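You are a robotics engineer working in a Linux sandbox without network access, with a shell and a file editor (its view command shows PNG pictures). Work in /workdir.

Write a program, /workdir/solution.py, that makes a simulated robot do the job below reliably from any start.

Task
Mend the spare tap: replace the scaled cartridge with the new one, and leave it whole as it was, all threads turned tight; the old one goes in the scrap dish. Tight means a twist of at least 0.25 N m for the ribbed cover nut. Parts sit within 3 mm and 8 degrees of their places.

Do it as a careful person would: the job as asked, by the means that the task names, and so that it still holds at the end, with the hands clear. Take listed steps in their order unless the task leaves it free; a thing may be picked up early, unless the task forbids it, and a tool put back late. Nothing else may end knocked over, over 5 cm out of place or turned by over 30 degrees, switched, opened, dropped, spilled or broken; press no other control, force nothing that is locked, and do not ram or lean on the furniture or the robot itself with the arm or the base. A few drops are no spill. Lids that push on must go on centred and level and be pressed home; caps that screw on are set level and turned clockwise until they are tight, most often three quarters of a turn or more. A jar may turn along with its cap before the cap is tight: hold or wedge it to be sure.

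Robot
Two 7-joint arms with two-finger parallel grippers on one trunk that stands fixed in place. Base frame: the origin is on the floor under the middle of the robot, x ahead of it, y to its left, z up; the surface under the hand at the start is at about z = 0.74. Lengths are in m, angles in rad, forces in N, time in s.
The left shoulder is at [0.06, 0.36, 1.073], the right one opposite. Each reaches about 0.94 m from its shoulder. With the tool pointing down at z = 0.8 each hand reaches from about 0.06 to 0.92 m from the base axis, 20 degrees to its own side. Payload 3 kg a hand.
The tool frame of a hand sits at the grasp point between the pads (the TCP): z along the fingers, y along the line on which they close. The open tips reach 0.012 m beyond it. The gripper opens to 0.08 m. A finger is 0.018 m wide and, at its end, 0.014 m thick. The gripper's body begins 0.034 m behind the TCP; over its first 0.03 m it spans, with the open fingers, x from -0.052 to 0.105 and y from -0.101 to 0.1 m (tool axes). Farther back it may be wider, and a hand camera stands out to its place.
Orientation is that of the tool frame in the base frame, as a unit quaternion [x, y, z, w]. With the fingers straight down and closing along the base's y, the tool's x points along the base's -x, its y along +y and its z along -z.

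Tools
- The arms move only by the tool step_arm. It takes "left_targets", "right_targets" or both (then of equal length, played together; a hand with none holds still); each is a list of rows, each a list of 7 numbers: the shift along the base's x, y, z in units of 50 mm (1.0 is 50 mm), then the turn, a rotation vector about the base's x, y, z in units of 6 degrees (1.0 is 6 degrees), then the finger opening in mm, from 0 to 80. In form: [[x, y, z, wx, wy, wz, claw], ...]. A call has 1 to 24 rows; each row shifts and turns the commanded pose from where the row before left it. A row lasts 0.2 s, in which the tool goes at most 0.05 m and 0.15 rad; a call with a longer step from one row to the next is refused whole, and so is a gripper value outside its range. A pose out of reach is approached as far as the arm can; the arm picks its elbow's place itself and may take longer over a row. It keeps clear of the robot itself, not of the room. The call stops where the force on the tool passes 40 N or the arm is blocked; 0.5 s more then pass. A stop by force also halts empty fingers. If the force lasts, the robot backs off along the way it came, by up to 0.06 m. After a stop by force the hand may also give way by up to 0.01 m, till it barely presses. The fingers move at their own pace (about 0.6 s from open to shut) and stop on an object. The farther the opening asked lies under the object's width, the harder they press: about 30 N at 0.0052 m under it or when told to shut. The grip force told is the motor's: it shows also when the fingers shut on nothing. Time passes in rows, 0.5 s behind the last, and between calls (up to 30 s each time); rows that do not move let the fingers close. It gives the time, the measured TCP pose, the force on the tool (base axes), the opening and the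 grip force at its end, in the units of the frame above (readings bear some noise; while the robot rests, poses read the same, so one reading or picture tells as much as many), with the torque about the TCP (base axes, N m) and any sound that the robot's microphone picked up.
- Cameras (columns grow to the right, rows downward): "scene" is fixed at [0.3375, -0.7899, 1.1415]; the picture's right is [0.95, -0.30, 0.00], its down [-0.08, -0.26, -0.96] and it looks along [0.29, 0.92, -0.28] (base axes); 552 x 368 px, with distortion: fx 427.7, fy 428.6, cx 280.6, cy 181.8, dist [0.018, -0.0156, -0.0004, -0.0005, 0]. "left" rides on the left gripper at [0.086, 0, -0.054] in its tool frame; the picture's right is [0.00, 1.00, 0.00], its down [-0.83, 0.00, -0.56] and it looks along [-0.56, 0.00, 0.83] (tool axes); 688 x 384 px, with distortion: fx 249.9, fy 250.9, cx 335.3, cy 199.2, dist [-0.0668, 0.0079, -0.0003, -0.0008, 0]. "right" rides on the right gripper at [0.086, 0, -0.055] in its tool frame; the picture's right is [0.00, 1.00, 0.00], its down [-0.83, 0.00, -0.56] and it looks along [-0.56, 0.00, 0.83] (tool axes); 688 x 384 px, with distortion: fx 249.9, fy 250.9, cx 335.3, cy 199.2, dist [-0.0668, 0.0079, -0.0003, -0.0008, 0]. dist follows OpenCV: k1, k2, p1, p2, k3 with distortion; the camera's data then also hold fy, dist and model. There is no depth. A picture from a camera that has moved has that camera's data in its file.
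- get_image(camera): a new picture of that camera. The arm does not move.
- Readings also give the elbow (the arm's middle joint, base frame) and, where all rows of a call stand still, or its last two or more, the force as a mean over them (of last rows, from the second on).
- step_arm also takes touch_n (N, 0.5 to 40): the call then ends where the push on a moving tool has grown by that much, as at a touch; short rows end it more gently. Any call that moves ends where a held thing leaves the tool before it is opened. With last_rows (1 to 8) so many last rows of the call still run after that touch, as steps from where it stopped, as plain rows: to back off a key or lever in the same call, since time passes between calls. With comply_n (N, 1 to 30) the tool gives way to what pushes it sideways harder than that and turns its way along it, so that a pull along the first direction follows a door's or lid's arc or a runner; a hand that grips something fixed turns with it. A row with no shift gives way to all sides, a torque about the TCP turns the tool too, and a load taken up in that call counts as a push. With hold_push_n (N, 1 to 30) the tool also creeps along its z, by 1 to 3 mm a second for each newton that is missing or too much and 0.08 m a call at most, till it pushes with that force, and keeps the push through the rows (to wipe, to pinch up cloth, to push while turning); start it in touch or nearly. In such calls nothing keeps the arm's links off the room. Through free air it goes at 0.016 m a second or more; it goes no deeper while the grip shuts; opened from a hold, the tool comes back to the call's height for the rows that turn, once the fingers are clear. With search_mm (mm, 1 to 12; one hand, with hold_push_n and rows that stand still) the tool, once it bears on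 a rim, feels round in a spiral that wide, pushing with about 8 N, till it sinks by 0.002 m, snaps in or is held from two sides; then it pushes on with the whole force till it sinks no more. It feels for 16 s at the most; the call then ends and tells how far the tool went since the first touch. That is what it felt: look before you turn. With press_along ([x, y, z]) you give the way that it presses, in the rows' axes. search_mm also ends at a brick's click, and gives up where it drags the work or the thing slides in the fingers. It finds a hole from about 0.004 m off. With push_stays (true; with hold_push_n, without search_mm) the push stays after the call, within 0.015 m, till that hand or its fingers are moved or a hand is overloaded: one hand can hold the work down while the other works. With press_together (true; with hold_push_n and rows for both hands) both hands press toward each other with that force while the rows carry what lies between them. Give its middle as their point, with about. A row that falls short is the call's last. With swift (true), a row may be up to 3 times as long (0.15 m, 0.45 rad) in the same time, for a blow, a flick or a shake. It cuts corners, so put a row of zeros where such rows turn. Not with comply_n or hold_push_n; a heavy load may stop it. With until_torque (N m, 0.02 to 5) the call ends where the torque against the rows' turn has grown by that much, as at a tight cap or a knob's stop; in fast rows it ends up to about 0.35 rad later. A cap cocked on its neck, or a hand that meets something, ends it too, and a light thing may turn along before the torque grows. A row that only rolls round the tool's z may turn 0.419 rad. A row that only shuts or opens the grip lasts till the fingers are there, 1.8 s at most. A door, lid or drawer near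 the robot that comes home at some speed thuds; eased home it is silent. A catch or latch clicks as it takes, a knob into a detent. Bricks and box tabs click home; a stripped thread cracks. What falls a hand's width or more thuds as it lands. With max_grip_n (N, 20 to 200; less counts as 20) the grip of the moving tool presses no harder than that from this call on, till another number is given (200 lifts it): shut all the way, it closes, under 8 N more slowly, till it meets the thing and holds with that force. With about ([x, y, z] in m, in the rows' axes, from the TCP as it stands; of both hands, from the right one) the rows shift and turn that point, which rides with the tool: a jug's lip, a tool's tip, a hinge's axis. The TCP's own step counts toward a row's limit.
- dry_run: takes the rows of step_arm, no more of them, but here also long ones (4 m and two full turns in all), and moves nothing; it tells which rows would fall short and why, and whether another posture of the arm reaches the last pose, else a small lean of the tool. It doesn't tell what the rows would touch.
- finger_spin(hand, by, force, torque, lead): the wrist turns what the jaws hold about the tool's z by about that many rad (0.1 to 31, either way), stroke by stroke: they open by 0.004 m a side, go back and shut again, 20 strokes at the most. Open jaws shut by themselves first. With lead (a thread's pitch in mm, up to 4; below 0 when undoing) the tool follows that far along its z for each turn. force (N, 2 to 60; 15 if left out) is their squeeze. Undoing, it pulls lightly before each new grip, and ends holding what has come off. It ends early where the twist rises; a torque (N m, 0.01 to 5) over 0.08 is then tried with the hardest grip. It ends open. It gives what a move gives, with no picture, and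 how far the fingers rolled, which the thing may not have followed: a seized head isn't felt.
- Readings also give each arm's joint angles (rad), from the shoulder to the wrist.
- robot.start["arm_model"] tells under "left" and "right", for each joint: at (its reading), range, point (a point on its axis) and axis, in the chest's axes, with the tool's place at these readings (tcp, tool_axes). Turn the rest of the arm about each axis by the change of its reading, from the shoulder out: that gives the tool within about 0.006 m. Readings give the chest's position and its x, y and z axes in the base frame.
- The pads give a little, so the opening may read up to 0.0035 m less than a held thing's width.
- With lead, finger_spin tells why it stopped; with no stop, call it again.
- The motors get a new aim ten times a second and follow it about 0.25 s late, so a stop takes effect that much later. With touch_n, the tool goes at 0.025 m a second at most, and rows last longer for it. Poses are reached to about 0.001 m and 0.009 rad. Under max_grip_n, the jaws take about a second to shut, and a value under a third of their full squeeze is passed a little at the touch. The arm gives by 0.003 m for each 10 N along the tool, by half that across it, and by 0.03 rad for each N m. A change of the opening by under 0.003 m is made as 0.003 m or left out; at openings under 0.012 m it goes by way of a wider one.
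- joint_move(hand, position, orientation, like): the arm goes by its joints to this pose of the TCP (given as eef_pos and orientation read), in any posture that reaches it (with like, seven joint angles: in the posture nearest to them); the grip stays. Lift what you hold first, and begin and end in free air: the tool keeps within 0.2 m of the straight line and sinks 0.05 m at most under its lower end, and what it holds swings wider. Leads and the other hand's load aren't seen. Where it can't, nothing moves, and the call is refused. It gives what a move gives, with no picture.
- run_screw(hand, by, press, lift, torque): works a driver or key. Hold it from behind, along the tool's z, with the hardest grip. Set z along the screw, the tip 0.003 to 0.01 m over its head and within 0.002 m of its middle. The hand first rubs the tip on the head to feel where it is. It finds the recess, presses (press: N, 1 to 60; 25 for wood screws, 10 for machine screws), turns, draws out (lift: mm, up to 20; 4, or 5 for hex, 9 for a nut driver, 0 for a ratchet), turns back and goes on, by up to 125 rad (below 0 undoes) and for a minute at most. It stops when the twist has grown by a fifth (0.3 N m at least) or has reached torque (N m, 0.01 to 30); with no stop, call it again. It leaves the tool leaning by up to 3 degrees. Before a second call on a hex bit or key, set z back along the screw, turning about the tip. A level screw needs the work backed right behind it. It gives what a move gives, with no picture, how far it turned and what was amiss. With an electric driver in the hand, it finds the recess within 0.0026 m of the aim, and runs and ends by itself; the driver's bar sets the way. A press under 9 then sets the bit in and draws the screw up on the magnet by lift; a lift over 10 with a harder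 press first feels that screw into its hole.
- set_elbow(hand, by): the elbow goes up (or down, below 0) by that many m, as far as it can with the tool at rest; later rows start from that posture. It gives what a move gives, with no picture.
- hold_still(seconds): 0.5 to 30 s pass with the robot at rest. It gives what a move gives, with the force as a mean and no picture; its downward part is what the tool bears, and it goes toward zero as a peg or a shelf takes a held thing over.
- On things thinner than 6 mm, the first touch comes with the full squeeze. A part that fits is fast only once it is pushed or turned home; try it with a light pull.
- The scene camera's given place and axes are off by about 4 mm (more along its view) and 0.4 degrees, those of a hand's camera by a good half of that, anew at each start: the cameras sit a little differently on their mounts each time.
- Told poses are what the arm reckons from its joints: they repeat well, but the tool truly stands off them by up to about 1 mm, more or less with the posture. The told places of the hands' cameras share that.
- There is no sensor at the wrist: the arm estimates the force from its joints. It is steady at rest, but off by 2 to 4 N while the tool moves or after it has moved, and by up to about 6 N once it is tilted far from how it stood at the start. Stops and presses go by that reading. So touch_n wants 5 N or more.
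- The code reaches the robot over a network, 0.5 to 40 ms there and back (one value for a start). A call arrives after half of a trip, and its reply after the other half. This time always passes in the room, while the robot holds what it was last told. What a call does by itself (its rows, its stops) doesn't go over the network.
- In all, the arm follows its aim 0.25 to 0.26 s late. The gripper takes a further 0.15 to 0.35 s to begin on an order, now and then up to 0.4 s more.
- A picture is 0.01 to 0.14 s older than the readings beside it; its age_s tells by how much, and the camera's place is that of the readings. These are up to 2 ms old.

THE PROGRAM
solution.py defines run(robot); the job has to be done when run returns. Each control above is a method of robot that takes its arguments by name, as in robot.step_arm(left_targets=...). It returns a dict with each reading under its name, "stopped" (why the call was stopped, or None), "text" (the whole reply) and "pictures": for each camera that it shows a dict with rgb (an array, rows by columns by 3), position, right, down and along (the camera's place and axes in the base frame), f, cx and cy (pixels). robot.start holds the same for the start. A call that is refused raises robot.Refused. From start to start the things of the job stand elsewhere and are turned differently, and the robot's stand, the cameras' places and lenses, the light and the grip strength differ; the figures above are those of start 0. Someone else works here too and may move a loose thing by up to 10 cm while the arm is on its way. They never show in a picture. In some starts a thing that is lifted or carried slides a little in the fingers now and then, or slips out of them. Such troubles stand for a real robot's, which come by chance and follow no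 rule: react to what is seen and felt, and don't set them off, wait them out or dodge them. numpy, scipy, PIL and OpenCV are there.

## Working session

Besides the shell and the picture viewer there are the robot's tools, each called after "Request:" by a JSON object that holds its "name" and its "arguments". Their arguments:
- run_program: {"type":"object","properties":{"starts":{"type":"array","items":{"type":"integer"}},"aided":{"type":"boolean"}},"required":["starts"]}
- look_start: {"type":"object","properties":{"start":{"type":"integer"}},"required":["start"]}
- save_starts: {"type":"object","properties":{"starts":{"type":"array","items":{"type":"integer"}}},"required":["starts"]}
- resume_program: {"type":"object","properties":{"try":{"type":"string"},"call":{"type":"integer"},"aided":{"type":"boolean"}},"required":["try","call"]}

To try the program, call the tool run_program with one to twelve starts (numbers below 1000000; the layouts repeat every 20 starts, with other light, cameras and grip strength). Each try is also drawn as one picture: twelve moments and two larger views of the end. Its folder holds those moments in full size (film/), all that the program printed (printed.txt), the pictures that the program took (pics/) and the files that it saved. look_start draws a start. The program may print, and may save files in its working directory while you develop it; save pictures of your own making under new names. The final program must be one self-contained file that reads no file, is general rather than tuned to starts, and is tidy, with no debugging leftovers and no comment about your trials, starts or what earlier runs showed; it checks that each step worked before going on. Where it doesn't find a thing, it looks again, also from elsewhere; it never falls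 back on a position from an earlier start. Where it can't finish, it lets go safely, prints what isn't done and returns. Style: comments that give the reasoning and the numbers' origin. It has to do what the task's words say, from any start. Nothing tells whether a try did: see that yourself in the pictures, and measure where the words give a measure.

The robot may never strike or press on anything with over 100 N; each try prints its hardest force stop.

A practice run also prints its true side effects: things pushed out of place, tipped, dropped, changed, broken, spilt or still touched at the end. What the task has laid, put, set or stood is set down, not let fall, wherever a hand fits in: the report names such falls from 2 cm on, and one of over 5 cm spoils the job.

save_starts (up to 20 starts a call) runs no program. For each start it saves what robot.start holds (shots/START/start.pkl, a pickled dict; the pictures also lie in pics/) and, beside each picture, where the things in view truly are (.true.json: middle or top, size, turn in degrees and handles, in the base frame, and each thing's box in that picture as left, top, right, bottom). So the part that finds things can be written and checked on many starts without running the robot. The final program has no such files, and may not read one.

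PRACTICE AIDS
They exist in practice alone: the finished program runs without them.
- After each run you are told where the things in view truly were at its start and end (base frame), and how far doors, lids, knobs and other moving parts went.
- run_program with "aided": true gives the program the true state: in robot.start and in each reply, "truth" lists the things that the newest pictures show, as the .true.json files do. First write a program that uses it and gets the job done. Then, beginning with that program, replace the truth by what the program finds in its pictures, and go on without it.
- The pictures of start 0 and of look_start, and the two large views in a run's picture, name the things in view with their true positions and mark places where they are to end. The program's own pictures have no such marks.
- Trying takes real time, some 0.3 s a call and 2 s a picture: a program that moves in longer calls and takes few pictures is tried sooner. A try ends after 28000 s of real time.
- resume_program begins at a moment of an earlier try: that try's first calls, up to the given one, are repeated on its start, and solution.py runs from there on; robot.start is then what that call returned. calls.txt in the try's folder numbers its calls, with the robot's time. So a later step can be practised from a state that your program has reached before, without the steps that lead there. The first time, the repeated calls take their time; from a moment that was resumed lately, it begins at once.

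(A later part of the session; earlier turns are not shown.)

```bash
cd /workdir && ls && wc -l src/*.py && cat mk.sh && cat src/f_bench.py
```

```text
__pycache__
dev
log.txt
mk.sh
pics
runs
shots
solution.py
src
src_v1
src_v2
src_v3
src_v4
start0
v
  108 src/a_head.py
  198 src/b_view.py
  263 src/c_model.py
   81 src/d_map.py
  228 src/e_arm.py
  449 src/f_bench.py
  352 src/g_job.py
 1679 total
#!/bin/bash
cd /workdir; cat src/[a-z]_*.py > solution.py
[ "$1" != clean ] && cat dev/debug.py $1 >> solution.py
python -m py_compile solution.py && wc -l solution.py


# ---------------------------------------------------------------- work on the bench

def looking_at(point, yaw, tilt, distance):
    """The stance that shows point above the fingers: 23 degrees off the tool's axis, where the camera's is at 34."""
    axes = tool(stance(point, yaw, tilt)).axes
    return stance(point - axes @ (distance * rot('y', -23) @ UP + CAMERA), yaw, tilt)


def resting_stance(model, grasp, spot, yaw, tilt):
    """The stance in which a part held with this grasp just touches down, centred on spot."""
    points = tool(stance(np.zeros(3), yaw, tilt)) @ grasp @ model.outline
    return stance(spot - at((points.min(0) + points.max(0)) / 2, points[:, 2].min()), yaw, tilt)


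def best_tilt(model, grasp, lean):
    """The hand's tilt that brings the held part nearest to this lean, with a lever level, and what is then missing.
    The hand mustn't meet the bench: the camera sets the limit on one side and the gripper's body on the other."""
    def missing(tilt):
        pose = Pose(rot('y', tilt) @ DOWN, np.zeros(3)) @ grasp
        slope = heading((np.hypot(*pose.axes[:2, 0]), pose.axes[2, 0])) if model is HANDLE and lean else 0
        return abs(pose.lean - lean) + abs(slope)

    spot, nothing = TABLE * UP, np.zeros((0, 3))
    for tilt in sorted(range(-33, 61, 3), key=missing):
        if clearance(tool(resting_stance(model, grasp, spot, 0, tilt)), 0.06, nothing) >= SAFE:
            return tilt, missing(tilt)
    return 0, 180


def lying_grasps(model, pose):
    """Ways to take a part that isn't upright: (merit, stance, width). Best is across its waist, with a closing line
    about which it can be turned over. Where that has no room, any other pinch will do to move it, the nearer to
    its middle the better. The hand, open by 6 mm a side, has to clear the bench and the rest of the part."""
    along = heading(pose.axes[:, 2]) if pose.lean < 135 else pose.yaw + 90
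    turns = range(0, 360, 180 if pose.lean < 135 or model is HANDLE else 30)
    found = [(-0.0001 * abs(tilt), drawn_back(stance(pose @ (0, 0, model.waist[0]), along + turn, tilt), 0.004),
              model.waist[1]) for turn in turns for tilt in range(-30, 56, 5)]
    for point, turn, tilt, back in itertools.product(model.spine, range(0, 360, 30), (-25, 0, 25, 45), (0.004, 0.016)):
        hand = tool(drawn_back(stance(pose @ point, along + turn, tilt), back))
        pinch = model.pinched(hand.inverse() @ pose)
        if pinch:
            merit = -0.03 - 0.5 * np.linalg.norm(point - model.middle) - 0.0003 * abs(tilt)
            found.append((merit, stance(hand @ (0, pinch[0], 0), along + turn, tilt), pinch[1]))
    own = pose @ model.outline
    return [grasp for grasp in found if clearance(tool(grasp[1]), grasp[2] + 0.012, own) >= SAFE]


def upright_grasps(model, pose):
    """Ways to take an upright part by its stem, rim or hub, best from straight above: (merit, stance, width)."""
    if model is NUT:
        turns = [(0, turn) for turn in range(0, 360, 15)]
    elif model is HANDLE:  # the fingers beside the lever, or up to 25 degrees off that
        turns = [(-0.0004 * abs(off) - 0.004 * (side == 0), side + off) for side in (0, 180) for off in (-25, 0, 25)]
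    else:  # the flats of the stem
        turns = [(0, turn) for turn in range(0, 360, 90)]
    # A slanting grip only serves to move a part out of a tight place; its lower edge needs 2.5 mm more room.
    return [(merit - 0.04 * (tilt != 0) - 0.001 * abs(tilt),
             stance(pose @ (0, 0, model.hold[0] + 0.0025 * (tilt != 0)), pose.yaw + turn, tilt), model.hold[1])
            for merit, turn in turns for tilt in (0, 15, -15, 30, -30, 45)]


class Bench:
    """Looking, travelling, picking up and setting down.

    Plans are ranked by a merit in metres of clearance: what else matters is priced by the clearance that it is worth.
    """

    def __init__(self, robot):
        readings = dict(robot.start)
        self.robot = robot
        self.arms = [Arm(robot, name, readings) for name in ('right', 'left')]
        self.arm = self.main = self.arms[0]         # the arm over the bench, and the one that works on the tap
        self.tap = None                             # on the bench under the tap's axis, with x along the lever
        self.parts = {}                             # each loose thing's last known pose, unless held or dropped
        self.fixed = self.cells = np.zeros((0, 3))  # all else that stands there, and the bench itself
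        self.held = self.grasp = None               # the part in the fingers, and its pose in the tool frame
        self.fallen = set()                         # parts that have slipped and may lie any way
        self.plan, self.misses = self.arm.here, []  # the first stance of the plan last chosen, and of those that failed

    # ------------------------------------------------------------ where things are

    def seated(self, model):
        return self.tap.shifted(model.seat * UP)

    def entry(self, model):
        """The height at which a part's foot is level with what it goes into or over: the rim, or the stem's top."""
        return RIM if model in (NEW, OLD) else TABLE + NEW.seat + NEW.top

    def on_tap(self, pose):
        return apart(pose.origin, self.tap.origin) < 0.015 and pose.origin[2] > TABLE + 0.06 and pose.upright

    def in_dish(self, point):
        """Whether point is over the dish's flat bottom, 90 by 66 mm."""
        return DISH in self.parts and (abs((self.parts[DISH].inverse() @ point)[:2]) < (0.045, 0.033)).all()

    def floor(self, point):
        """The height of what a thing there rests on: the tap, its block, the dish's bottom or the bench."""
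        if apart(point, self.tap.origin) < 0.024:
            return RIM
        if (abs((self.tap.inverse() @ point)[:2]) < (0.05, 0.06)).all():
            return TABLE + 0.03
        return TABLE + 0.004 * self.in_dish(point)

    def obstacles(self, but=None, fixtures=(BLOCK, TAP)):
        points = [pose @ model.outline for model, pose in self.parts.items() if model is not but]
        return np.vstack([self.fixed, *points] + [self.tap @ shape for shape in fixtures if self.tap])

    # ------------------------------------------------------------ travelling

    def gap(self, stances, obstacles, claw, grasp=None):
        """The least clearance over these stances; with grasp, that of the held part too."""
        load = None
        if grasp:
            points = grasp @ self.held.outline
            load = (points.min(0), points.max(0))
        return min(clearance(tool(where), claw / 1000, obstacles, load) for where in stances)

    def route(self, goal):
        """Up, across and down: across at the least height that keeps 2 cm from everything, so that a part that
        slips doesn't fall far. A hand that leans by over 25 degrees comes upright for the crossing, since leaning
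        and turning at once can wind the wrist up against its stops."""
        start, obstacles = self.arm.here, self.obstacles()
        for height in itertools.count(max(start[2], goal[2]), 0.015):
            up, over = (raised(end, height - end[2]) for end in (start, goal))
            across = [up, *(stance(end[:3], end[3], end[4] * (abs(end[4]) < 26)) for end in (up, over)), over]
            stances = [s for a, b in legs(up, across) for s in between(a, b, 0.025, 12)]
            if height > OVERHEAD + 0.05 or self.gap(stances, obstacles, self.arm.claw, self.grasp) >= 0.02:
                return across + [goal]

    def travel(self, goal):
        """Goes there by the route, at two thirds of the speed while carrying."""
        self.arm.follow(lambda: self.route(goal), 0.03 if self.held else 0.045)

    @staticmethod
    def park(arm):
        """Up and out to the arm's own side, where the other one never comes."""
        aside = stance((0.35, 0.50 * arm.side, PARKED), 0)
        arm.follow(lambda: [raised(arm.here, max(OVERHEAD - arm.height, 0)), aside], 0.045)

    def use(self, arm):
        """Only one arm is over the bench at a time."""
        if arm is not self.arm:
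            self.park(self.arm)
            self.arm = arm

    def choose(self, options):
        """Of (merit, arm, stances, ...), the best whose stances that arm really reaches and gets back from. Last
        come plans that begin like one that has failed, or bring the forearm, 7 cm in radius, close to anything."""
        things = cKDTree(self.obstacles())

        def cost(option):
            merit, arm, stances = option[:3]
            repeats = sum((abs(stances[0] - miss) < (0.02, 0.02, 0.02, 10, 8)).all() for miss in self.misses)
            points = arm.forearm(min(stances, key=lambda where: where[2]))
            gap = min(things.query(points)[0].min(), points[0, 2] - TABLE) - 0.07
            return 0.01 * max(map(arm.strain, stances)) + 0.06 * repeats + 5 * max(SAFE - gap, 0) - merit

        options = [option for option in options if max(map(option[1].strain, option[2])) < 1]
        for option in sorted(options, key=cost)[:20]:
            self.use(option[1])
            there = self.route(option[2][0])
            if self.arm.manages(there + option[2][1:] + there[:1:-1]):
                self.plan = option[2][0]
                return option
        return None

    # ------------------------------------------------------------ looking

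    def survey(self, shift=0.0):
        """Eight views from overhead, each arm over its own half of the bench: two from its near edge and two from
        its middle, so that little stays hidden. The second time round they are all shifted a little."""
        views = []
        for arm in sorted(self.arms, key=lambda arm: arm is self.main):
            self.use(arm)
            inner, outer = (0.15, 0.40) if arm.side > 0 else (-0.05, -0.28)
            for x, y, yaw in ((0.38, outer, 0), (0.42, inner, 0), (0.64, inner, 150), (0.66, outer, 170)):
                self.travel(stance((x - shift, y + shift, OVERHEAD), -yaw * arm.side, 15))
                views.append(arm.look())
        return views

    def views_of(self, point):
        """Two close views: one from straight above (a tilt of 23), or as nearly as can be, and one slanting from
        at least 22 degrees away. An open line of sight counts most, then the arm whose camera has been set right."""
        obstacles, views, taken = self.obstacles(), [], []
        screens = obstacles[apart(obstacles, point) > 0.035]
        # Room is left for a part that may lie on the tap unknown.
        obstacles = np.vstack([obstacles, self.seated(NEW).shifted(0.035 * UP) @ NEW.outline])
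        for tilts in ((23, 8, 38), (-7, 8)):
            options = []
            for arm, turn, tilt, span in itertools.product(self.arms, range(-120, 121, 30), tilts, (0.19, 0.24, 0.3)):
                where = looking_at(point, arm.easy_yaw(point) + turn, tilt, span)
                line = (tool(where) @ CAMERA - point) / span
                if any(line @ other > 0.93 for other in taken) or arm.strain(where) > 1:
                    continue
                along = np.clip((screens - point) @ line, 0, span)
                open_view = min(np.linalg.norm(screens - point - along[:, None] * line, axis=1).min(), 0.035)
                if self.gap([where, raised(where, 0.05)], obstacles, arm.claw) > 0.02:
                    merit = (2 * open_view - 0.1 * span - 0.0007 * abs(tilt - tilts[0]) + 0.03 * (arm is self.main)
                             - 0.00005 * abs(where[3] - arm.here[3]))
                    options.append((merit, arm, [where], line))
            option = self.choose(options)
            if option:
                self.travel(option[2][0])
                views.append(self.arm.look())
                taken.append(option[3])
        return views

    def candidates(self, views, model, near=None):
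        """Poses that the part may have in these views, the likeliest first. Near a given place means within 20 cm,
        twice what someone else may have moved it."""
        known = self.obstacles(but=DISH, fixtures=[] if model in (NEW, OLD) else [TAP])
        bench, heights = cKDTree(self.cells), (0.02, 0.04, 0.06) if model in self.fallen else (0.02,)
        views = [view.without(known, bench) for view in views]
        places = [place for place in likely_places(views, model, heights)
                  if bench.query(at(place, TABLE))[0] < 0.025 and apart(place, self.tap.origin) < 0.5
                  and (near is None or apart(place, near) < 0.2)]
        places = places[:8] if near is None else places[:5] + [near]
        rests = [model.resting(views, place, self.floor(place)) for place in places]
        poses = [found[0] for found in rests]
        if model in self.fallen:
            # A free pose always fits a little better than one at rest, so it has to win by 15 %.
            starts = list(zip(places[:3], rests)) + [(at(self.tap.origin, RIM + 0.02), [])]
            least = 1.15 * max([pose.explains for pose in poses] + [0])
            poses += [pose for pose in (model.tumbled(views, place, found) for place, found in starts)
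                      if pose.explains > least and (pose @ model.outline)[:, 2].min() > TABLE - 0.006]
        return sorted((pose for pose in poses if pose.explains > 0.4 * model.enough[1]), key=lambda p: -p.explains)

    def inspect(self, model, place):
        """Looks closely at a place; the part's pose if it is there or near. A part over 25 mm from the middle of
        the views is looked at anew."""
        for _ in range(3):
            views = self.views_of(at(place, self.floor(place) + 0.025))
            poses = self.candidates(views, model, place) if views else []
            if not poses:
                return None
            if apart(poses[0] @ model.middle, place) < 0.025:
                pose = self.refine(views, model, poses[0])
                return pose if pose.agrees >= model.enough[0] and poses[0].explains >= model.enough[1] else None
            place = poses[0] @ model.middle
        return None

    @staticmethod
    def refine(views, model, pose):
        """Fits with all samples. The key gives the new cartridge's heading, the square stem that of the old one,
        and the dots give the handle's axis."""
        if model in (NEW, OLD) and pose.upright:
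            pose = model.fit(views, pose, (2, 2, 0, 0, 0, 0))
            if model is NEW:
                pose = Pose(rot('z', key_heading(views, pose.origin)), pose.origin)
            return model.fit(views, pose, (0.7, 0.7, 0, 0, 0, 0 if model is NEW else 25))
        pose = model.fit(views, pose, (2, 2, 0, 0, 0, 0 if model is NUT and not 20 < pose.lean < 160 else 4))
        if model is HANDLE and pose.upright:
            dots = pose @ (0, 0, HANDLE.top)
            seen = sightings(views, dots)
            if seen:
                pose.origin[:2] = solve_dots(seen, dots)[0][:2]
        return pose

    def feel(self, model, push=0):
        """Lowers the fingertips onto the tap: how far the part stands above its seat. For the nut they are opened
        just wider than the cartridge; where the part is absent they go 8 mm deeper or meet something 6 mm lower.
        With push (N), they then press with that force for 1.6 s."""
        self.use(self.main)
        arm, top = self.arm, self.seated(model) @ (0, 0, model.top + TIPS)
        touching = arm.stance_for(Pose(self.tap.axes @ rot('z', 180) @ DOWN, top))  # the fingers beside the lever
        arm.claw = 39 if model is NUT else 0
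        self.travel(raised(touching, 0.045))
        arm.stand()
        arm.lower(raised(touching, -0.008))
        rise = arm.height - touching[2]
        if push:
            arm.stand(8, hold_push_n=push)
        arm.go(raised(arm.here, 0.03), step=0.02)
        return rise

    def search(self, model, last):
        """A part that was on the tap, or has slipped, is felt for there, since chrome on chrome doesn't show; a
        cartridge that has fallen on it may lean, so its colours are asked as well. A part that isn't there is looked
        for where it last was, or under the hand, and at last all over the bench, twice."""
        place = last @ model.middle if last else self.arm.pose.origin
        if model is not DISH and (not last or self.on_tap(last)):
            rise = self.feel(model)
            if rise > -0.002:
                seen = model in self.fallen & {NEW, OLD} and rise > 0.003 and self.inspect(model, self.tap.origin)
                return seen if seen and not seen.upright else self.seated(model).shifted(max(rise, 0) * UP)
        pose = self.inspect(model, place)
        for shift in (0.0, 0.04):
            for guess in [] if pose else self.candidates(self.survey(shift), model)[:3]:
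                pose = pose or self.inspect(model, guess @ model.middle)
        return pose

    def find(self, model):
        """Where the part is now. While it is sought, its last pose must not blank it out of the views."""
        last, pose = self.parts.pop(model, None), None
        try:
            pose = self.search(model, last)
        finally:
            if pose or last:
                self.parts[model] = pose or last
        if not pose:
            raise Missing(model.name)
        return pose

    # ------------------------------------------------------------ picking up

    def plan_pick(self, model, pose, suits):
        """The best grasp by clearance and by suits(arm, stance), with the fingers 22 mm wider than the part, or 10
        where it is tight. The last 7 cm are gone by touch, so there the hand may be a cell into the map, which
        errs on the large side; but that is the last choice. No wall of the dish may come between the fingers, or it
        would be carried off too."""
        obstacles, walls, options = self.obstacles(but=model), self.parts[DISH] @ DISH.outline, []
        grasps = (upright_grasps if pose.upright else lying_grasps)(model, pose)
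        for arm, (merit, where, width) in itertools.product(self.arms, grasps):
            where = arm.stance_for(tool(where))
            before = drawn_back(where, 0.07)
            if arm.strain(where) > 1:
                continue
            merit += 0.04 * (arm is self.main) + suits(arm, where)
            for spare in {min(spare, 80 - width * 1000) for spare in (22, 10)}:
                claw = width * 1000 + spare
                slow = self.gap([where, drawn_back(where, 0.02), drawn_back(where, 0.045)], obstacles, claw)
                fast = self.gap([before, raised(before, 0.05)], obstacles, claw)
                caught = (abs(tool(where).inverse() @ walls) < (0.012, claw / 2000 + 0.003, TIPS + 0.003)).all(1).any()
                if fast > SAFE / 2 and slow > -CELL and not caught:
                    options.append((merit + 0.0004 * spare + min(slow, fast, 0.025) + 10 * min(slow - SAFE, 0),
                                    arm, [before, where], claw, width))
        return self.choose(options)

    def pick(self, model, suits=lambda arm, where: 0):
        """Takes the part from where it was last seen; False if it wasn't there or wasn't caught."""
        pose = self.parts[model]
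        option = self.plan_pick(model, pose, suits)
        if not option:
            return False
        _, arm, (before, where), claw, width = option
        arm.claw = claw
        self.travel(before)
        # It may have been moved while the arm was on its way. The fingers hide some of it, so little is asked.
        if not self.on_tap(pose) and model.rate([arm.look()], pose).agrees < 0.3 * model.enough[0]:
            return self.missed(model)
        if not arm.lower(where, 8.0):
            arm.settle(where)
        if arm.short_of(where) > 0.005 or not arm.grip(width):
            arm.open(claw)
            arm.go(before, step=0.02)
            return self.missed(model)
        closing = arm.pose.axes[:, 1]  # shutting has drawn the part to the middle of the fingers
        self.take(model, pose.shifted(closing * (closing @ (arm.pose.origin - where[:3]))))
        return True

    def missed(self, model):
        print(f'The {model.name} could not be taken where it had been seen.')
        self.misses.append(self.plan)
        return False

    def take(self, model, pose):
        """Notes that the fingers hold this part and lifts it slowly: off the tap until it clears the stem or the rim
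        by 12 mm, off the bench by 15 mm."""
        arm = self.arm
        self.held, self.grasp = model, arm.pose.inverse() @ pose
        self.parts.pop(model, None)
        lift = self.entry(model) - pose.origin[2] + 0.012 if self.on_tap(pose) else 0
        arm.go(raised(arm.here, max(lift, 0.015)), step=0.008)

    # ------------------------------------------------------------ setting down

    def free_spots(self):
        """A dozen bare places (merit, spot), 35 mm apart and in easy reach: the roomy ones near the tap first.
        Room beyond 10 cm, half the hand's width, is of no use."""
        cells = self.cells[::3]
        room = cKDTree(self.obstacles()[:, :2]).query(cells[:, :2])[0]
        border = np.minimum(cells - self.cells.min(0), self.cells.max(0) - cells)[:, :2].min(1) + 0.02
        merit = np.minimum(np.minimum(room, border), 0.10) - 0.15 * apart(cells, self.tap.origin)
        spots = []
        for k in np.argsort(-merit)[:600]:
            spot = at(cells[k], TABLE)
            if (self.main.strain(stance(spot, self.main.easy_yaw(spot))) < 0.85
                    and all(apart(spot, other) > 0.035 for _, other in spots)):
                spots.append((merit[k], spot))
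        return spots[:12]

    def set_down(self, spots, tilt, early=np.inf, suits=lambda where: 0):
        """Lowers the held part on the best of these spots, by clearance and by suits(stance), with the hand at this
        tilt, and lets go once it touches, unless that is more than early metres too high."""
        arm, obstacles, options = self.arm, self.obstacles(), []
        claw, plan = min(arm.width * 1000 + 14, 80), cKDTree(obstacles[:, :2])
        for (merit, spot), turn in itertools.product(spots, range(-135, 136, 15)):
            where = resting_stance(self.held, self.grasp, spot, arm.easy_yaw(spot) + turn, tilt)
            if arm.strain(where) < 0.9:
                load = (tool(where) @ self.grasp) @ self.held.outline[::3]
                gap = min(self.gap([where, raised(where, 0.04), drawn_back(where, 0.05)], obstacles, claw),
                          plan.query(load[:, :2])[0].min() + 0.005)
                if gap > -CELL / 2:
                    worth = merit + min(gap, 0.03) + 8 * min(gap - SAFE, 0) - 0.0001 * abs(where[3] - arm.here[3])
                    options.append((worth + suits(where), arm, [raised(where, 0.03), where, drawn_back(where, 0.06)]))
        option = self.choose(options)
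        if not option:
            return False
        above, where, _ = option[2]
        self.travel(above)
        arm.lower(raised(where, -0.015))
        if arm.height > where[2] + early:
            return False
        self.let_go(claw)
        return True

    def let_go(self, claw):
        """Opens to claw (mm) and draws the fingers back clear of the part."""
        arm = self.arm
        self.parts[self.held] = arm.pose @ self.grasp
        self.held = self.grasp = None
        arm.open(claw)
        arm.go(drawn_back(arm.here, 0.06), step=0.02)

    def put_aside(self, tilt=None, **options):
        """Sets the held part down on the bench: with the hand at this tilt if there is room, else as it is held,
        and failing all that, on whatever is right below."""
        arm, spots = self.arm, self.free_spots()
        if not any(self.set_down(spots, t, **options) for t in (tilt, arm.here[4], 0) if t is not None):
            arm.lower(raised(arm.here, TABLE - arm.height))
            self.let_go(arm.opening * 1000 + 14)

    def turn_over(self, model):
        """Turns a lying part by a quarter turn at most, from its head to its side or from there to its foot. The
        hand swings from one limit that the bench sets to the other; the part tips the last 8 degrees by itself, or 30
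        at a pinch. If the grasp doesn't allow even that, the part is laid where one of the best four has room."""
        pose, obstacles = self.parts[model], self.obstacles(but=model)
        lean = 0 if pose.lean < 135 else 90

        def suits(_, where):
            return -0.004 * np.clip(best_tilt(model, tool(where).inverse() @ pose, lean)[1] - 8, 0, 22)

        def leaves_room(where):
            shift, gaps = tool(where) @ self.grasp @ pose.inverse(), [-0.02]
            for _, then, width in best:
                then = self.arm.stance_for(shift @ tool(then))
                if self.arm.strain(then) < 0.9:
                    gaps.append(self.gap([then, drawn_back(then, 0.07)], obstacles, width * 1000 + 10))
            return 4 * min(max(gaps) - SAFE, 0)

        if self.pick(model, suits):
            tilt, missing = best_tilt(model, self.grasp, lean)
            if missing < 30:
                self.put_aside(tilt)
            else:
                best = sorted(lying_grasps(model, pose), key=lambda grasp: grasp[0] + suits(None, grasp[1]))[-4:]
                self.put_aside(suits=leaves_room)
```

```bash
cd /workdir && cat src/a_head.py src/b_view.py
```

```text
"""Mends the spare tap: handle off, cover nut off, scaled cartridge into the dish, new one in, nut tight, handle on.

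The hand cameras map the bench and find each loose part by fitting its shape to the colours that they see. Touch
gives what pictures can't: the tap's axis, how deep a part sits, and the nut's twist. Every step ends with a check
and is repeated until that holds; a part that has been moved or has slipped is looked for and set upright again.

Lengths are in metres and angles in degrees unless a comment says otherwise. Figures of the robot are those of its
description. The parts' sizes are measured on the parts themselves; where they stand is always found anew.
"""
import copy
import functools
import itertools

import cv2
import numpy as np
from scipy import ndimage
from scipy.optimize import least_squares
from scipy.spatial import cKDTree
from scipy.spatial.transform import Rotation

TABLE = 0.740                             # the bench's top
UP = np.array([0.0, 0.0, 1.0])
DOWN = np.diag([-1.0, 1.0, -1.0])         # the tool's axes with the fingers down and closing along y
CAMERA = np.array([0.086, 0.0, -0.054])   # a hand's camera in its tool frame
TIPS = 0.012                              # the fingertips beyond the TCP
OVERHEAD = 1.06                           # TCP height at which the fingertips clear the leaflets, 27 cm tall, by 4 cm
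PARKED = 1.15                             # the same with 9 cm more, for a held part and the sag of a joint move
SAFE = 0.008                              # a gap that covers the error of the map (half a cell) and of the arm

RIM = TABLE + 0.115                       # the top of the tap's body
DOTS_Z = TABLE + 0.1636                   # the red and the blue dot on the handle, either side of the tap's axis
DOT_GAP = 0.008
PITCH = 0.002                             # of the cover nut's thread
THREAD = 3 * PITCH                        # the nut's travel from loose to tight


# ---------------------------------------------------------------- geometry

def rot(axis, degrees):
    """Rotation matrix (or a stack of them) about x, y or z."""
    angle = np.radians(np.asarray(degrees, float))
    vector = angle[..., None] * np.eye(3)['xyz'.index(axis)]
    return Rotation.from_rotvec(vector).as_matrix()


def heading(vector):
    return float(np.degrees(np.arctan2(vector[1], vector[0])))


def flat(degrees):
    """Level unit vector with this heading."""
    return np.array([np.cos(np.radians(degrees)), np.sin(np.radians(degrees)), 0.0])


def wrap(degrees):
    return (degrees + 180) % 360 - 180


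def at(point, z):
    """The point above or below this one at height z."""
    return np.array([point[0], point[1], z])


def apart(points, point):
    """Distance as seen from above."""
    return np.linalg.norm(points[..., :2] - point[:2], axis=-1)


def ramp(value, low, high):
    return np.clip((value - low) / (high - low), 0, 1)


def level_grid(centre, reach, step):
    ticks = np.arange(-reach, reach + step / 2, step)
    x, y = np.meshgrid(ticks, ticks, indexing='ij')
    return centre + np.dstack([x, y, 0 * x])


class Pose:
    """A frame; pose @ x carries points or another pose out of it. Model.rate fills in explains and agrees."""

    def __init__(self, axes, origin):
        self.axes, self.origin = np.array(axes, float), np.array(origin, float)
        self.explains = self.agrees = 0.0

    def __matmul__(self, other):
        if isinstance(other, Pose):
            return Pose(self.axes @ other.axes, self @ other.origin)
        return np.asarray(other) @ self.axes.T + self.origin

    def inverse(self):
        return Pose(self.axes.T, -self.origin @ self.axes)

    def shifted(self, shift):
        return Pose(self.axes, self.origin + shift)

    @property
    def lean(self):
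        return float(np.degrees(np.arccos(np.clip(self.axes[2, 2], -1, 1))))

    @property
    def upright(self):
        """No part rests within 20 degrees of its foot except on it; the handle rests on its lever's tip at 25."""
        return self.lean < 20

    @property
    def yaw(self):
        return heading(self.axes[:, 0])


# ---------------------------------------------------------------- pictures

COLOURS = ('wood', 'blue', 'red', 'pale', 'chrome', 'dull', 'hole', 'brass', 'brown', 'beige')


class Camera:
    """What is learnt about a hand camera: how it sits on its mount (shift, turn), and how it shows the wood."""

    def __init__(self):
        self.mount = np.zeros(6)
        self.wood = None


def disc(size):
    return cv2.getStructuringElement(cv2.MORPH_ELLIPSE, (size, size))


def wood_colour(chroma):
    """The commonest yellowish-brown in a picture of the bench: less blue than green, more red than green."""
    colours = chroma[::4, ::4].reshape(-1, 3)
    wood = np.median(colours[(colours[:, 1] < -0.25) & (colours[:, 0] > 0) & (colours[:, 0] < 0.7)], 0)
    for _ in range(5):
        wood = np.median(colours[np.hypot(*(colours - wood)[:, :2].T) < 0.12], 0)
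    return wood


class View:
    """A hand camera's picture. Colours are a = log(red / green), b = log(blue / green) and the log of the
    brightness, each less that of the wood: shadows, exposure and colour cast then drop out of a and b."""

    def __init__(self, picture, camera, hand, opening):
        self.picture, self.camera = picture, camera
        # The blur and the offset of 4 grey levels keep the grain of dark pixels from passing for colour.
        log = np.log(cv2.GaussianBlur(picture['rgb'].astype(np.float32), (0, 0), 0.6) + 4)
        chroma = np.dstack([log[..., 0] - log[..., 1], log[..., 2] - log[..., 1], log.mean(2)])
        if camera.wood is None:
            camera.wood = wood_colour(chroma)
        self.a, self.b, self.light = np.moveaxis(chroma - camera.wood, 2, 0)
        # The gripper shows in the last rows and where its fingers are (their outline, 1.5 mm too large).
        self.clear = np.ones(self.a.shape, np.uint8)
        self.clear[-10:] = 0
        for side in (-1, 1):
            corners = [(x, side * (opening / 2 + y), z) for x in (-0.0105, 0.0105)
                       for y, z in ((0, 0.013), (0.016, 0.013), (0, -0.012), (0.006, -0.03), (0.04, -0.036))]
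            cv2.fillConvexPoly(self.clear, cv2.convexHull(self.project(hand @ corners)[0].astype(np.int32)), 0)

    def evidence(self):
        """For each of COLOURS: +1 where the picture shows it, -1 where it speaks against it.

        The ramps lie between the materials' own (a, b): wood (0, 0), the new cartridge's blue (-0.3, 0.7), the
        dish's red (0.7, 0.2), chrome and white (-0.15, 0.35), brass (0.05, -0.2 to -0.5), the scaled cartridge's
        brown body (0.15, 0) and beige collar (-0.05, 0.15). The inside of the nut is 1.4 darker than the wood.
        """
        a, b = self.a, self.b
        wood = (1 - ramp(abs(b), 0.10, 0.24)) * (1 - ramp(abs(a), 0.10, 0.25))
        blue, red = ramp(b - a, 0.65, 1.15), ramp(a, 0.28, 0.55)
        pale = ramp(b, 0.08, 0.28) * (1 - blue) * (1 - red)
        # A pale patch over 6 cm across is wider than any part: a leaflet, the floor or another table.
        size = int(0.06 * self.picture['f'] / max(self.place()[0][2] - TABLE, 0.1)) | 1
        wide = cv2.morphologyEx(np.maximum(pale, blue), cv2.MORPH_OPEN, np.ones((size, size), np.uint8))
        dark = ramp(-self.light, 1.3, 1.9)
        brass = ramp(-a - b, 0.03, 0.15)
        brown = ramp(a + 0.5 * b, 0.02, 0.10) * (1 - red) * (1 - ramp(b, 0.15, 0.3))
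        beige = ramp(b - a, 0.06, 0.2) * (1 - ramp(b - a, 0.42, 0.6)) * (1 - red) * (1 - brass)
        metal = np.minimum(2 * pale - 1, 1 - wide)
        # Brown is close to shaded wood, so it counts for less either way.
        layers = dict(wood=2 * wood - 1, blue=blue - wood - 0.3 * red, red=red - wood, pale=2 * pale - 1,
                      chrome=metal, dull=metal * (1 - dark), hole=1 - 2 * pale * (1 - dark),
                      brass=2 * brass - 1, beige=np.minimum(2 * beige - 1, 1 - wide),
                      brown=0.7 * brown - 0.2 - 0.8 * np.maximum(red, pale))
        return np.array([layers[name] * self.clear for name in COLOURS], np.float32)

    def shows(self, colour):
        return self.evidence[COLOURS.index(colour)]

    def without(self, points, bench):
        """This view with all that is known blanked, so that it no longer counts as a part: the things at these
        points (1 cm apart at most, so discs of 6 mm join up) and all past the bench's edge (a tree of its cells)."""
        p, (origin, axes) = self.picture, self.place()
        rows, columns = self.a.shape
        pixels = np.float32(np.mgrid[2:columns:4, 2:rows:4].T)
        lens = np.array([[p['f'], 0, p['cx']], [0, p['fy'], p['cy']], [0, 0, 1]])
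        slopes = cv2.undistortPoints(pixels.reshape(-1, 1, 2), lens, np.array(p['dist'], float))[:, 0]
        rays = slopes @ axes[:2] + axes[2]
        ground = origin + rays * (origin[2] - TABLE) / np.maximum(-rays[:, 2:], 1e-3)
        on_bench = np.isfinite(bench.query(ground, distance_upper_bound=CELL)[0])
        unexplained = cv2.resize(np.float32(on_bench).reshape(pixels.shape[:2]), (columns, rows))
        pixels, inside = self.project(points)
        radii = 0.006 * p['f'] / np.linalg.norm(points - origin, axis=1)
        for (u, v), radius in zip(pixels[inside], radii[inside]):
            cv2.circle(unexplained, (int(u), int(v)), int(radius) + 1, 0, -1)
        view = copy.copy(self)
        view.evidence = np.minimum(self.evidence, unexplained)
        return view

    def place(self, mount=None):
        """The camera's position and axes, corrected for its mount."""
        mount = self.camera.mount if mount is None else mount
        p = self.picture
        axes = np.array([p['right'], p['down'], p['along']])
        return np.array(p['position']) + mount[:3] @ axes, Rotation.from_rotvec(mount[3:]).as_matrix() @ axes

    def project(self, points, mount=None):
        """Pixels of base-frame points (OpenCV's lens model), and which of them fall inside the picture."""
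        p = self.picture
        origin, axes = self.place(mount)
        local = (points - origin) @ axes.T
        depth = np.maximum(local[..., 2], 1e-3)
        x, y = local[..., 0] / depth, local[..., 1] / depth
        k1, k2, p1, p2, k3 = p['dist']
        r2 = np.minimum(x * x + y * y, 5.0)  # beyond the picture's corners the polynomial means nothing
        gain = 1 + r2 * (k1 + r2 * (k2 + r2 * k3))
        u = p['cx'] + p['f'] * (x * gain + 2 * p1 * x * y + p2 * (r2 + 2 * x * x))
        v = p['cy'] + p['fy'] * (y * gain + 2 * p2 * x * y + p1 * (r2 + 2 * y * y))
        rows, columns = self.a.shape
        inside = (r2 < 5.0) & (u >= 0) & (v >= 0) & (u < columns - 1) & (v < rows - 1)
        return np.stack([u, v], -1), inside

    def sample(self, image, points):
        """Values of an image at a 2-d array of points, and whether the camera sees them past the fingers."""
        pixels, inside = self.project(points)
        pixels = np.where(inside[..., None], pixels, -5).astype(np.float32)
        seen = cv2.remap(self.clear, pixels, None, cv2.INTER_NEAREST) > 0
        return cv2.remap(image, pixels, None, cv2.INTER_LINEAR), seen


def dot_pairs(view, centre, reach, count=1):
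    """The handle's dots, the only sharp marks on all that chrome: red and blue side by side on grey, in the level
    plane through centre. Gives [(strength, red, blue)]."""
    step = 0.001 if reach > 0.06 else 0.0004  # about a pixel, from overhead and from close by
    grid = level_grid(centre, reach, step)
    colour, seen = view.sample(np.dstack([view.a, view.b]), grid)

    def blur(image, size):
        return cv2.GaussianBlur(image, (0, 0), size / step)

    def shifted(image, offset):
        shift = np.float32([[1, 0, -offset[1] / step], [0, 1, -offset[0] / step]])
        return cv2.warpAffine(image, shift, image.shape[::-1])

    # Only spots under 1 cm across count, which leaves out the mirror images of the dish and the housings.
    a, b = blur(colour[..., 0], 0.0008), blur(colour[..., 1], 0.0008)
    spot = disc(int(0.010 / step) | 1)
    red = cv2.morphologyEx(a + 0.4 * b, cv2.MORPH_TOPHAT, spot) * seen
    blue = cv2.morphologyEx(b + 0.2 * a, cv2.MORPH_TOPHAT, spot) * seen
    grey = blur(((b > 0.15) & (b < 0.8) & (a < 0.05)).astype(np.float32), 0.008)
    offsets = [flat(angle) * DOT_GAP / 2 for angle in range(0, 360, 15)]
    scores = np.array([np.minimum(shifted(red - blue, o), shifted(blue - red, -o)) for o in offsets])
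    best = scores.max(0) * ramp(grey, 0.3, 0.6)
    pairs = []
    for _ in range(count):
        cell = np.unravel_index(best.argmax(), best.shape)
        if best[cell] < 0.06:  # no more than the grain gives
            break
        dots = []
        for image, sign in ((red, 1), (blue, -1)):
            dot = grid[cell] + sign * offsets[scores[:, cell[0], cell[1]].argmax()]
            for _ in range(3):  # the centre of the spot's peak, within just under half the gap
                near = np.linalg.norm(grid - dot, axis=2) < 0.0037
                weight = np.maximum(image[near] - 0.4 * image[near].max(), 1e-9)
                dot = weight @ grid[near] / weight.sum()
            dots.append(dot)
        pairs.append((float(best[cell]), *dots))
        best[np.linalg.norm(grid - grid[cell], axis=2) < 0.015] = 0
    return pairs


def sightings(views, near):
    """The pixels of the two dots in each view that shows them within 2 cm of this point."""
    found = [(view, dot_pairs(view, near, 0.02)) for view in views]
    return [(view, view.project(np.array(pairs[0][1:]))[0]) for view, pairs in found if pairs]


def solve_dots(seen, near, camera=None):
    """The dots' middle, the lever's heading and the misfit (pixels). With camera, its mount is solved for as well.

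    A dot is good to half a pixel, and the mount is off by about 2.5 mm and 0.005 rad. The dots' height is known to
    0.5 mm on the tap, which fixes the scale; elsewhere it is left nearly free.
    """
    _, red, blue = dot_pairs(seen[0][0], near, 0.02)[0]

    def misfit(x):
        half = flat(x[3] - 90) * DOT_GAP / 2
        mount = x[4:] if camera else None
        off = [(view.project(np.array([x[:3] + half, x[:3] - half]), mount)[0] - pixels).ravel() / 0.5
               for view, pixels in seen]
        height = [(x[2] - near[2]) / (0.0005 if camera else 0.01)]
        return np.concatenate(off + [height, x[4:7] / 0.0025, x[7:] / 0.005])

    extra = 6 if camera else 0
    start = np.r_[(red + blue) / 2, heading(red - blue) + 90, np.zeros(extra)]
    result = least_squares(misfit, start, loss='soft_l1', x_scale=np.r_[[1e-3] * 3, 1, [2e-3] * extra])
    if camera:
        camera.mount = result.x[4:]
    return result.x[:3], result.x[3], float(np.median(abs(result.fun[:4 * len(seen)]))) * 0.5
```

```bash
cd /workdir && cat src/e_arm.py
```

```text
# ---------------------------------------------------------------- an arm

class Slipped(Exception):
    """The part has left the fingers."""


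class Blocked(Exception):
    """The hand met something or didn't get where it was sent."""


class Missing(Exception):
    """A part is nowhere to be seen."""


def stance(point, yaw, tilt=0.0):
    """A hand pose as five numbers: the TCP, the heading, and the lean about the closing line (above 0: camera up).
    The heading isn't wrapped, so it also tells how far the wrist is wound."""
    return np.array([*point, yaw, tilt], float)


def tool(where):
    return Pose(rot('z', where[3]) @ rot('y', where[4]) @ DOWN, where[:3])


def as_stance(pose, near):
    """The stance of a tool pose, with the heading that is nearest to near."""
    yaw = near + wrap(heading(pose.axes[:, 1]) - 90 - near)
    lean = rot('z', -yaw) @ pose.axes @ DOWN
    return stance(pose.origin, yaw, np.degrees(np.arctan2(lean[0, 2], lean[2, 2])))


def raised(where, by):
    return where + (0, 0, by, 0, 0)


def drawn_back(where, by):
    return where - (*(by * tool(where).axes[:, 2]), 0, 0)


def legs(start, waypoints):
    """The straight pieces of a way, without those that lead nowhere."""
    pairs = list(zip([start, *waypoints], waypoints))
    return [(a, b) for a, b in pairs if abs(b - a).max() > 1e-6] or pairs[-1:]


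def between(start, goal, step, turn):
    """Stances from after start up to goal, at most step metres and turn degrees apart."""
    change = goal - start
    count = int(np.ceil(max(np.linalg.norm(change[:3]) / step, np.hypot(*change[3:]) / turn, 1e-6)))
    return [start + change * (k + 1) / count for k in range(count)]


class Arm:
    """One arm. Both share the newest readings."""

    def __init__(self, robot, name, readings):
        self.robot, self.name, self.readings = robot, name, readings
        self.side = 1 if name == 'left' else -1
        self.shoulder = np.array([0.06, 0.36 * self.side, 1.073])
        self.camera = Camera()
        self.claw = min(self.opening * 1000, 80)  # the opening asked for, in mm
        self.width = None                         # the opening on the part that is held
        self.aim = self.pose                      # the pose last commanded
        self.heard = ''
        self.posture = list(self.reading('joint angles'))
        self.cramped = False                      # a move has fallen short without meeting anything

    def reading(self, name):
        return self.readings[f'{self.name}_{name}']

    @property
    def pose(self):
        return Pose(Rotation.from_quat(self.reading('orientation')).as_matrix(), self.reading('eef_pos'))

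    @property
    def opening(self):
        return self.reading('opening')

    @property
    def height(self):
        return self.reading('eef_pos')[2]

    @property
    def here(self):
        """The present stance. The wrist's two rolling joints tell which full turn the heading is in."""
        joints = self.reading('joint angles')
        wrist = self.side * np.degrees(joints[6] + joints[4] * np.cos(joints[5]))
        return as_stance(self.pose, heading(self.pose.origin - self.shoulder) + wrist)

    def short_of(self, where):
        return np.linalg.norm(self.pose.origin - where[:3])

    def easy_yaw(self, point):
        """The heading at which the last joint is in the middle of its range (-209 to 119 degrees)."""
        return heading(point[:3] - self.shoulder) - 45 * self.side

    def stance_for(self, pose):
        return as_stance(pose, self.easy_yaw(pose.origin))

    def strain(self, where):
        """Below 1 where the arm should reach this stance; the lower, the easier. By the arm's model the last joint
        turns 164 degrees either way, and the wrist, 0.207 m behind the TCP, gets 0.23 to 0.8 m from the shoulder."""
        span = np.linalg.norm(drawn_back(where, 0.207)[:3] - self.shoulder)
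        return max(abs(where[3] - self.easy_yaw(where)) / 150, (span - 0.5) / 0.3, (0.5 - span) / 0.27)

    def forearm(self, where):
        """Three points on the lower part of the forearm's axis. By the arm's model that ends 0.088 m beside the
        tool's axis, on the shoulder's side; with the elbow up it points about 0.25 m above the shoulder."""
        axis, wrist = tool(where).axes[:, 2], drawn_back(where, 0.207)[:3]
        inward = np.cross(axis, np.cross(at(self.shoulder - wrist, 0), axis))
        end = wrist + 0.088 * inward / np.linalg.norm(inward)
        way = self.shoulder + 0.25 * UP - end
        return end + np.outer((0, 0.06, 0.12), way / np.linalg.norm(way))

    def rows(self, start, stances):
        """Rows for step_arm, in its units of 50 mm and 6 degrees."""
        rows = []
        for pose in map(tool, stances):
            turn = Rotation.from_matrix(pose.axes @ start.axes.T).as_rotvec(degrees=True)
            rows.append([float(x) for x in (*(pose.origin - start.origin) / 0.05, *turn / 6, self.claw)])
            start = pose
        return rows

    def manages(self, waypoints):
        """Whether a dry run gets through this way, in steps so long that a way there and back fits into 24 rows."""
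        rows = self.rows(self.pose, [s for a, b in legs(self.here, waypoints) for s in between(a, b, 0.3, 40)])
        try:
            return 'fall short' not in self.robot.dry_run(**{f'{self.name}_targets': rows})['text']
        except self.robot.Refused:
            return False

    def note(self, reply):
        """Takes in a reply. Fingers that have closed by more than the pads give (3.5 mm) have lost their part."""
        self.readings.update(reply)
        self.heard += ''.join(line for line in reply['text'].split('\n') if line.startswith('heard'))
        if self.width and self.opening < self.width - 0.004:
            self.width = None
            raise Slipped()
        return reply

    def play(self, rows, **options):
        """Runs rows, 24 a call; tells why they were stopped, or None."""
        for first in range(0, len(rows), 24):
            reply = self.note(self.robot.step_arm(**{f'{self.name}_targets': rows[first:first + 24]}, **options))
            if reply['stopped'] or 'hold_push_n' in options:
                self.aim = self.pose
                return reply['stopped']
        return None

    def move(self, *waypoints, step=0.04, pressing=False, **options):
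        """Goes through waypoints, 7.5 degrees a row at most (8.6 are allowed), and waits a row at each corner so as
        not to cut it. In free air the way starts from the measured pose, so errors don't add up; while pressing it
        starts from the last aim, so the push is kept."""
        start = self.aim if pressing else self.pose
        stances = [s for a, b in legs(as_stance(start, self.here[3]), waypoints)
                   for s in between(a, b, step, 7.5) + [b]]
        self.aim = tool(waypoints[-1])
        first, *rest = self.rows(start, stances[:-1])
        # A hand that has fallen short may be rolled out of every stance; the first row is split to make that good.
        count = int(np.linalg.norm(first[3:6]) * 6 / 8.5) + 1
        return self.play([[x / count for x in first[:6]] + [self.claw]] * count + rest, **options)

    def go(self, *waypoints, **options):
        """A move that must arrive. One that starts from a push falls short by the arm's give and is made good."""
        stopped = self.move(*waypoints, **options)
        if not stopped and self.short_of(waypoints[-1]) > 0.004:
            stopped = self.move(waypoints[-1], **options)
        if stopped or self.short_of(waypoints[-1]) > 0.01:
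            self.cramped = not stopped
            raise Blocked()

    def settle(self, where, **options):
        """Goes there and trims what the arm is off, to half a millimetre: the fits leave 1.5 mm of play."""
        self.go(where, **options)
        for _ in range(3):
            off = self.here - where
            if np.linalg.norm(off[:3]) < 0.0005 and np.hypot(*off[3:]) < 0.5:
                break
            self.go(where)

    def lower(self, where, push=6.0):
        """Goes towards where at 1 cm a second, so that the lag of 0.25 s adds only 5 N to a touch; tells whether
        there was one. The push is just above the error of the force's estimate."""
        return bool(self.move(where, step=0.002, touch_n=push))

    def stand(self, count=1, **options):
        return self.play([[0.0] * 6 + [self.claw]] * count, **options)

    def turn(self, degrees, **options):
        """Turns about the vertical, 2 degrees a row, and waits for the arm to follow."""
        count = int(np.ceil(abs(degrees) / 2))
        self.aim = Pose(rot('z', degrees) @ self.aim.axes, self.aim.origin)
        self.play([[0.0] * 5 + [degrees / count / 6, self.claw]] * count + [[0.0] * 6 + [self.claw]] * 3, **options)

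    def unwind(self):
        """Rises clear of everything and goes by the joints into the posture that the arm began with."""
        here, self.cramped = self.here, False
        self.move(raised(here, PARKED - here[2]))
        goal = tool(stance(at(here, PARKED), self.easy_yaw(here)))
        self.note(self.robot.joint_move(hand=self.name, position=goal.origin.tolist(), like=self.posture,
                                        orientation=Rotation.from_matrix(goal.axes).as_quat().tolist()))

    def follow(self, way, step):
        """Goes the way that this function plans from the present stance, unwinding first if the joints call for it.
        An elbow that has sunk from its usual 1.35 m while the hand is low is raised, to keep the forearm steep."""
        if self.cramped or not self.manages(way()):
            self.unwind()
        self.go(*way(), step=step)
        if self.height < RIM and self.reading('elbow')[2] < 1.2:
            self.note(self.robot.set_elbow(hand=self.name, by=0.15))

    def open(self, millimetres):
        self.claw, self.width = float(min(millimetres, 80)), None
        self.stand()

    def grip(self, width):
        """Shuts the fingers; tells whether they hold something of this width (the pads give up to 3.5 mm, and a
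        rib or a key adds 3)."""
        self.claw = 0.0
        self.stand()
        self.width = self.opening if -0.004 < self.opening - width < 0.005 else None
        return self.width is not None

    def look(self):
        reply = self.note(self.robot.get_image(camera=self.name))
        return View(reply['pictures'][self.name], self.camera, self.pose, self.opening)
```

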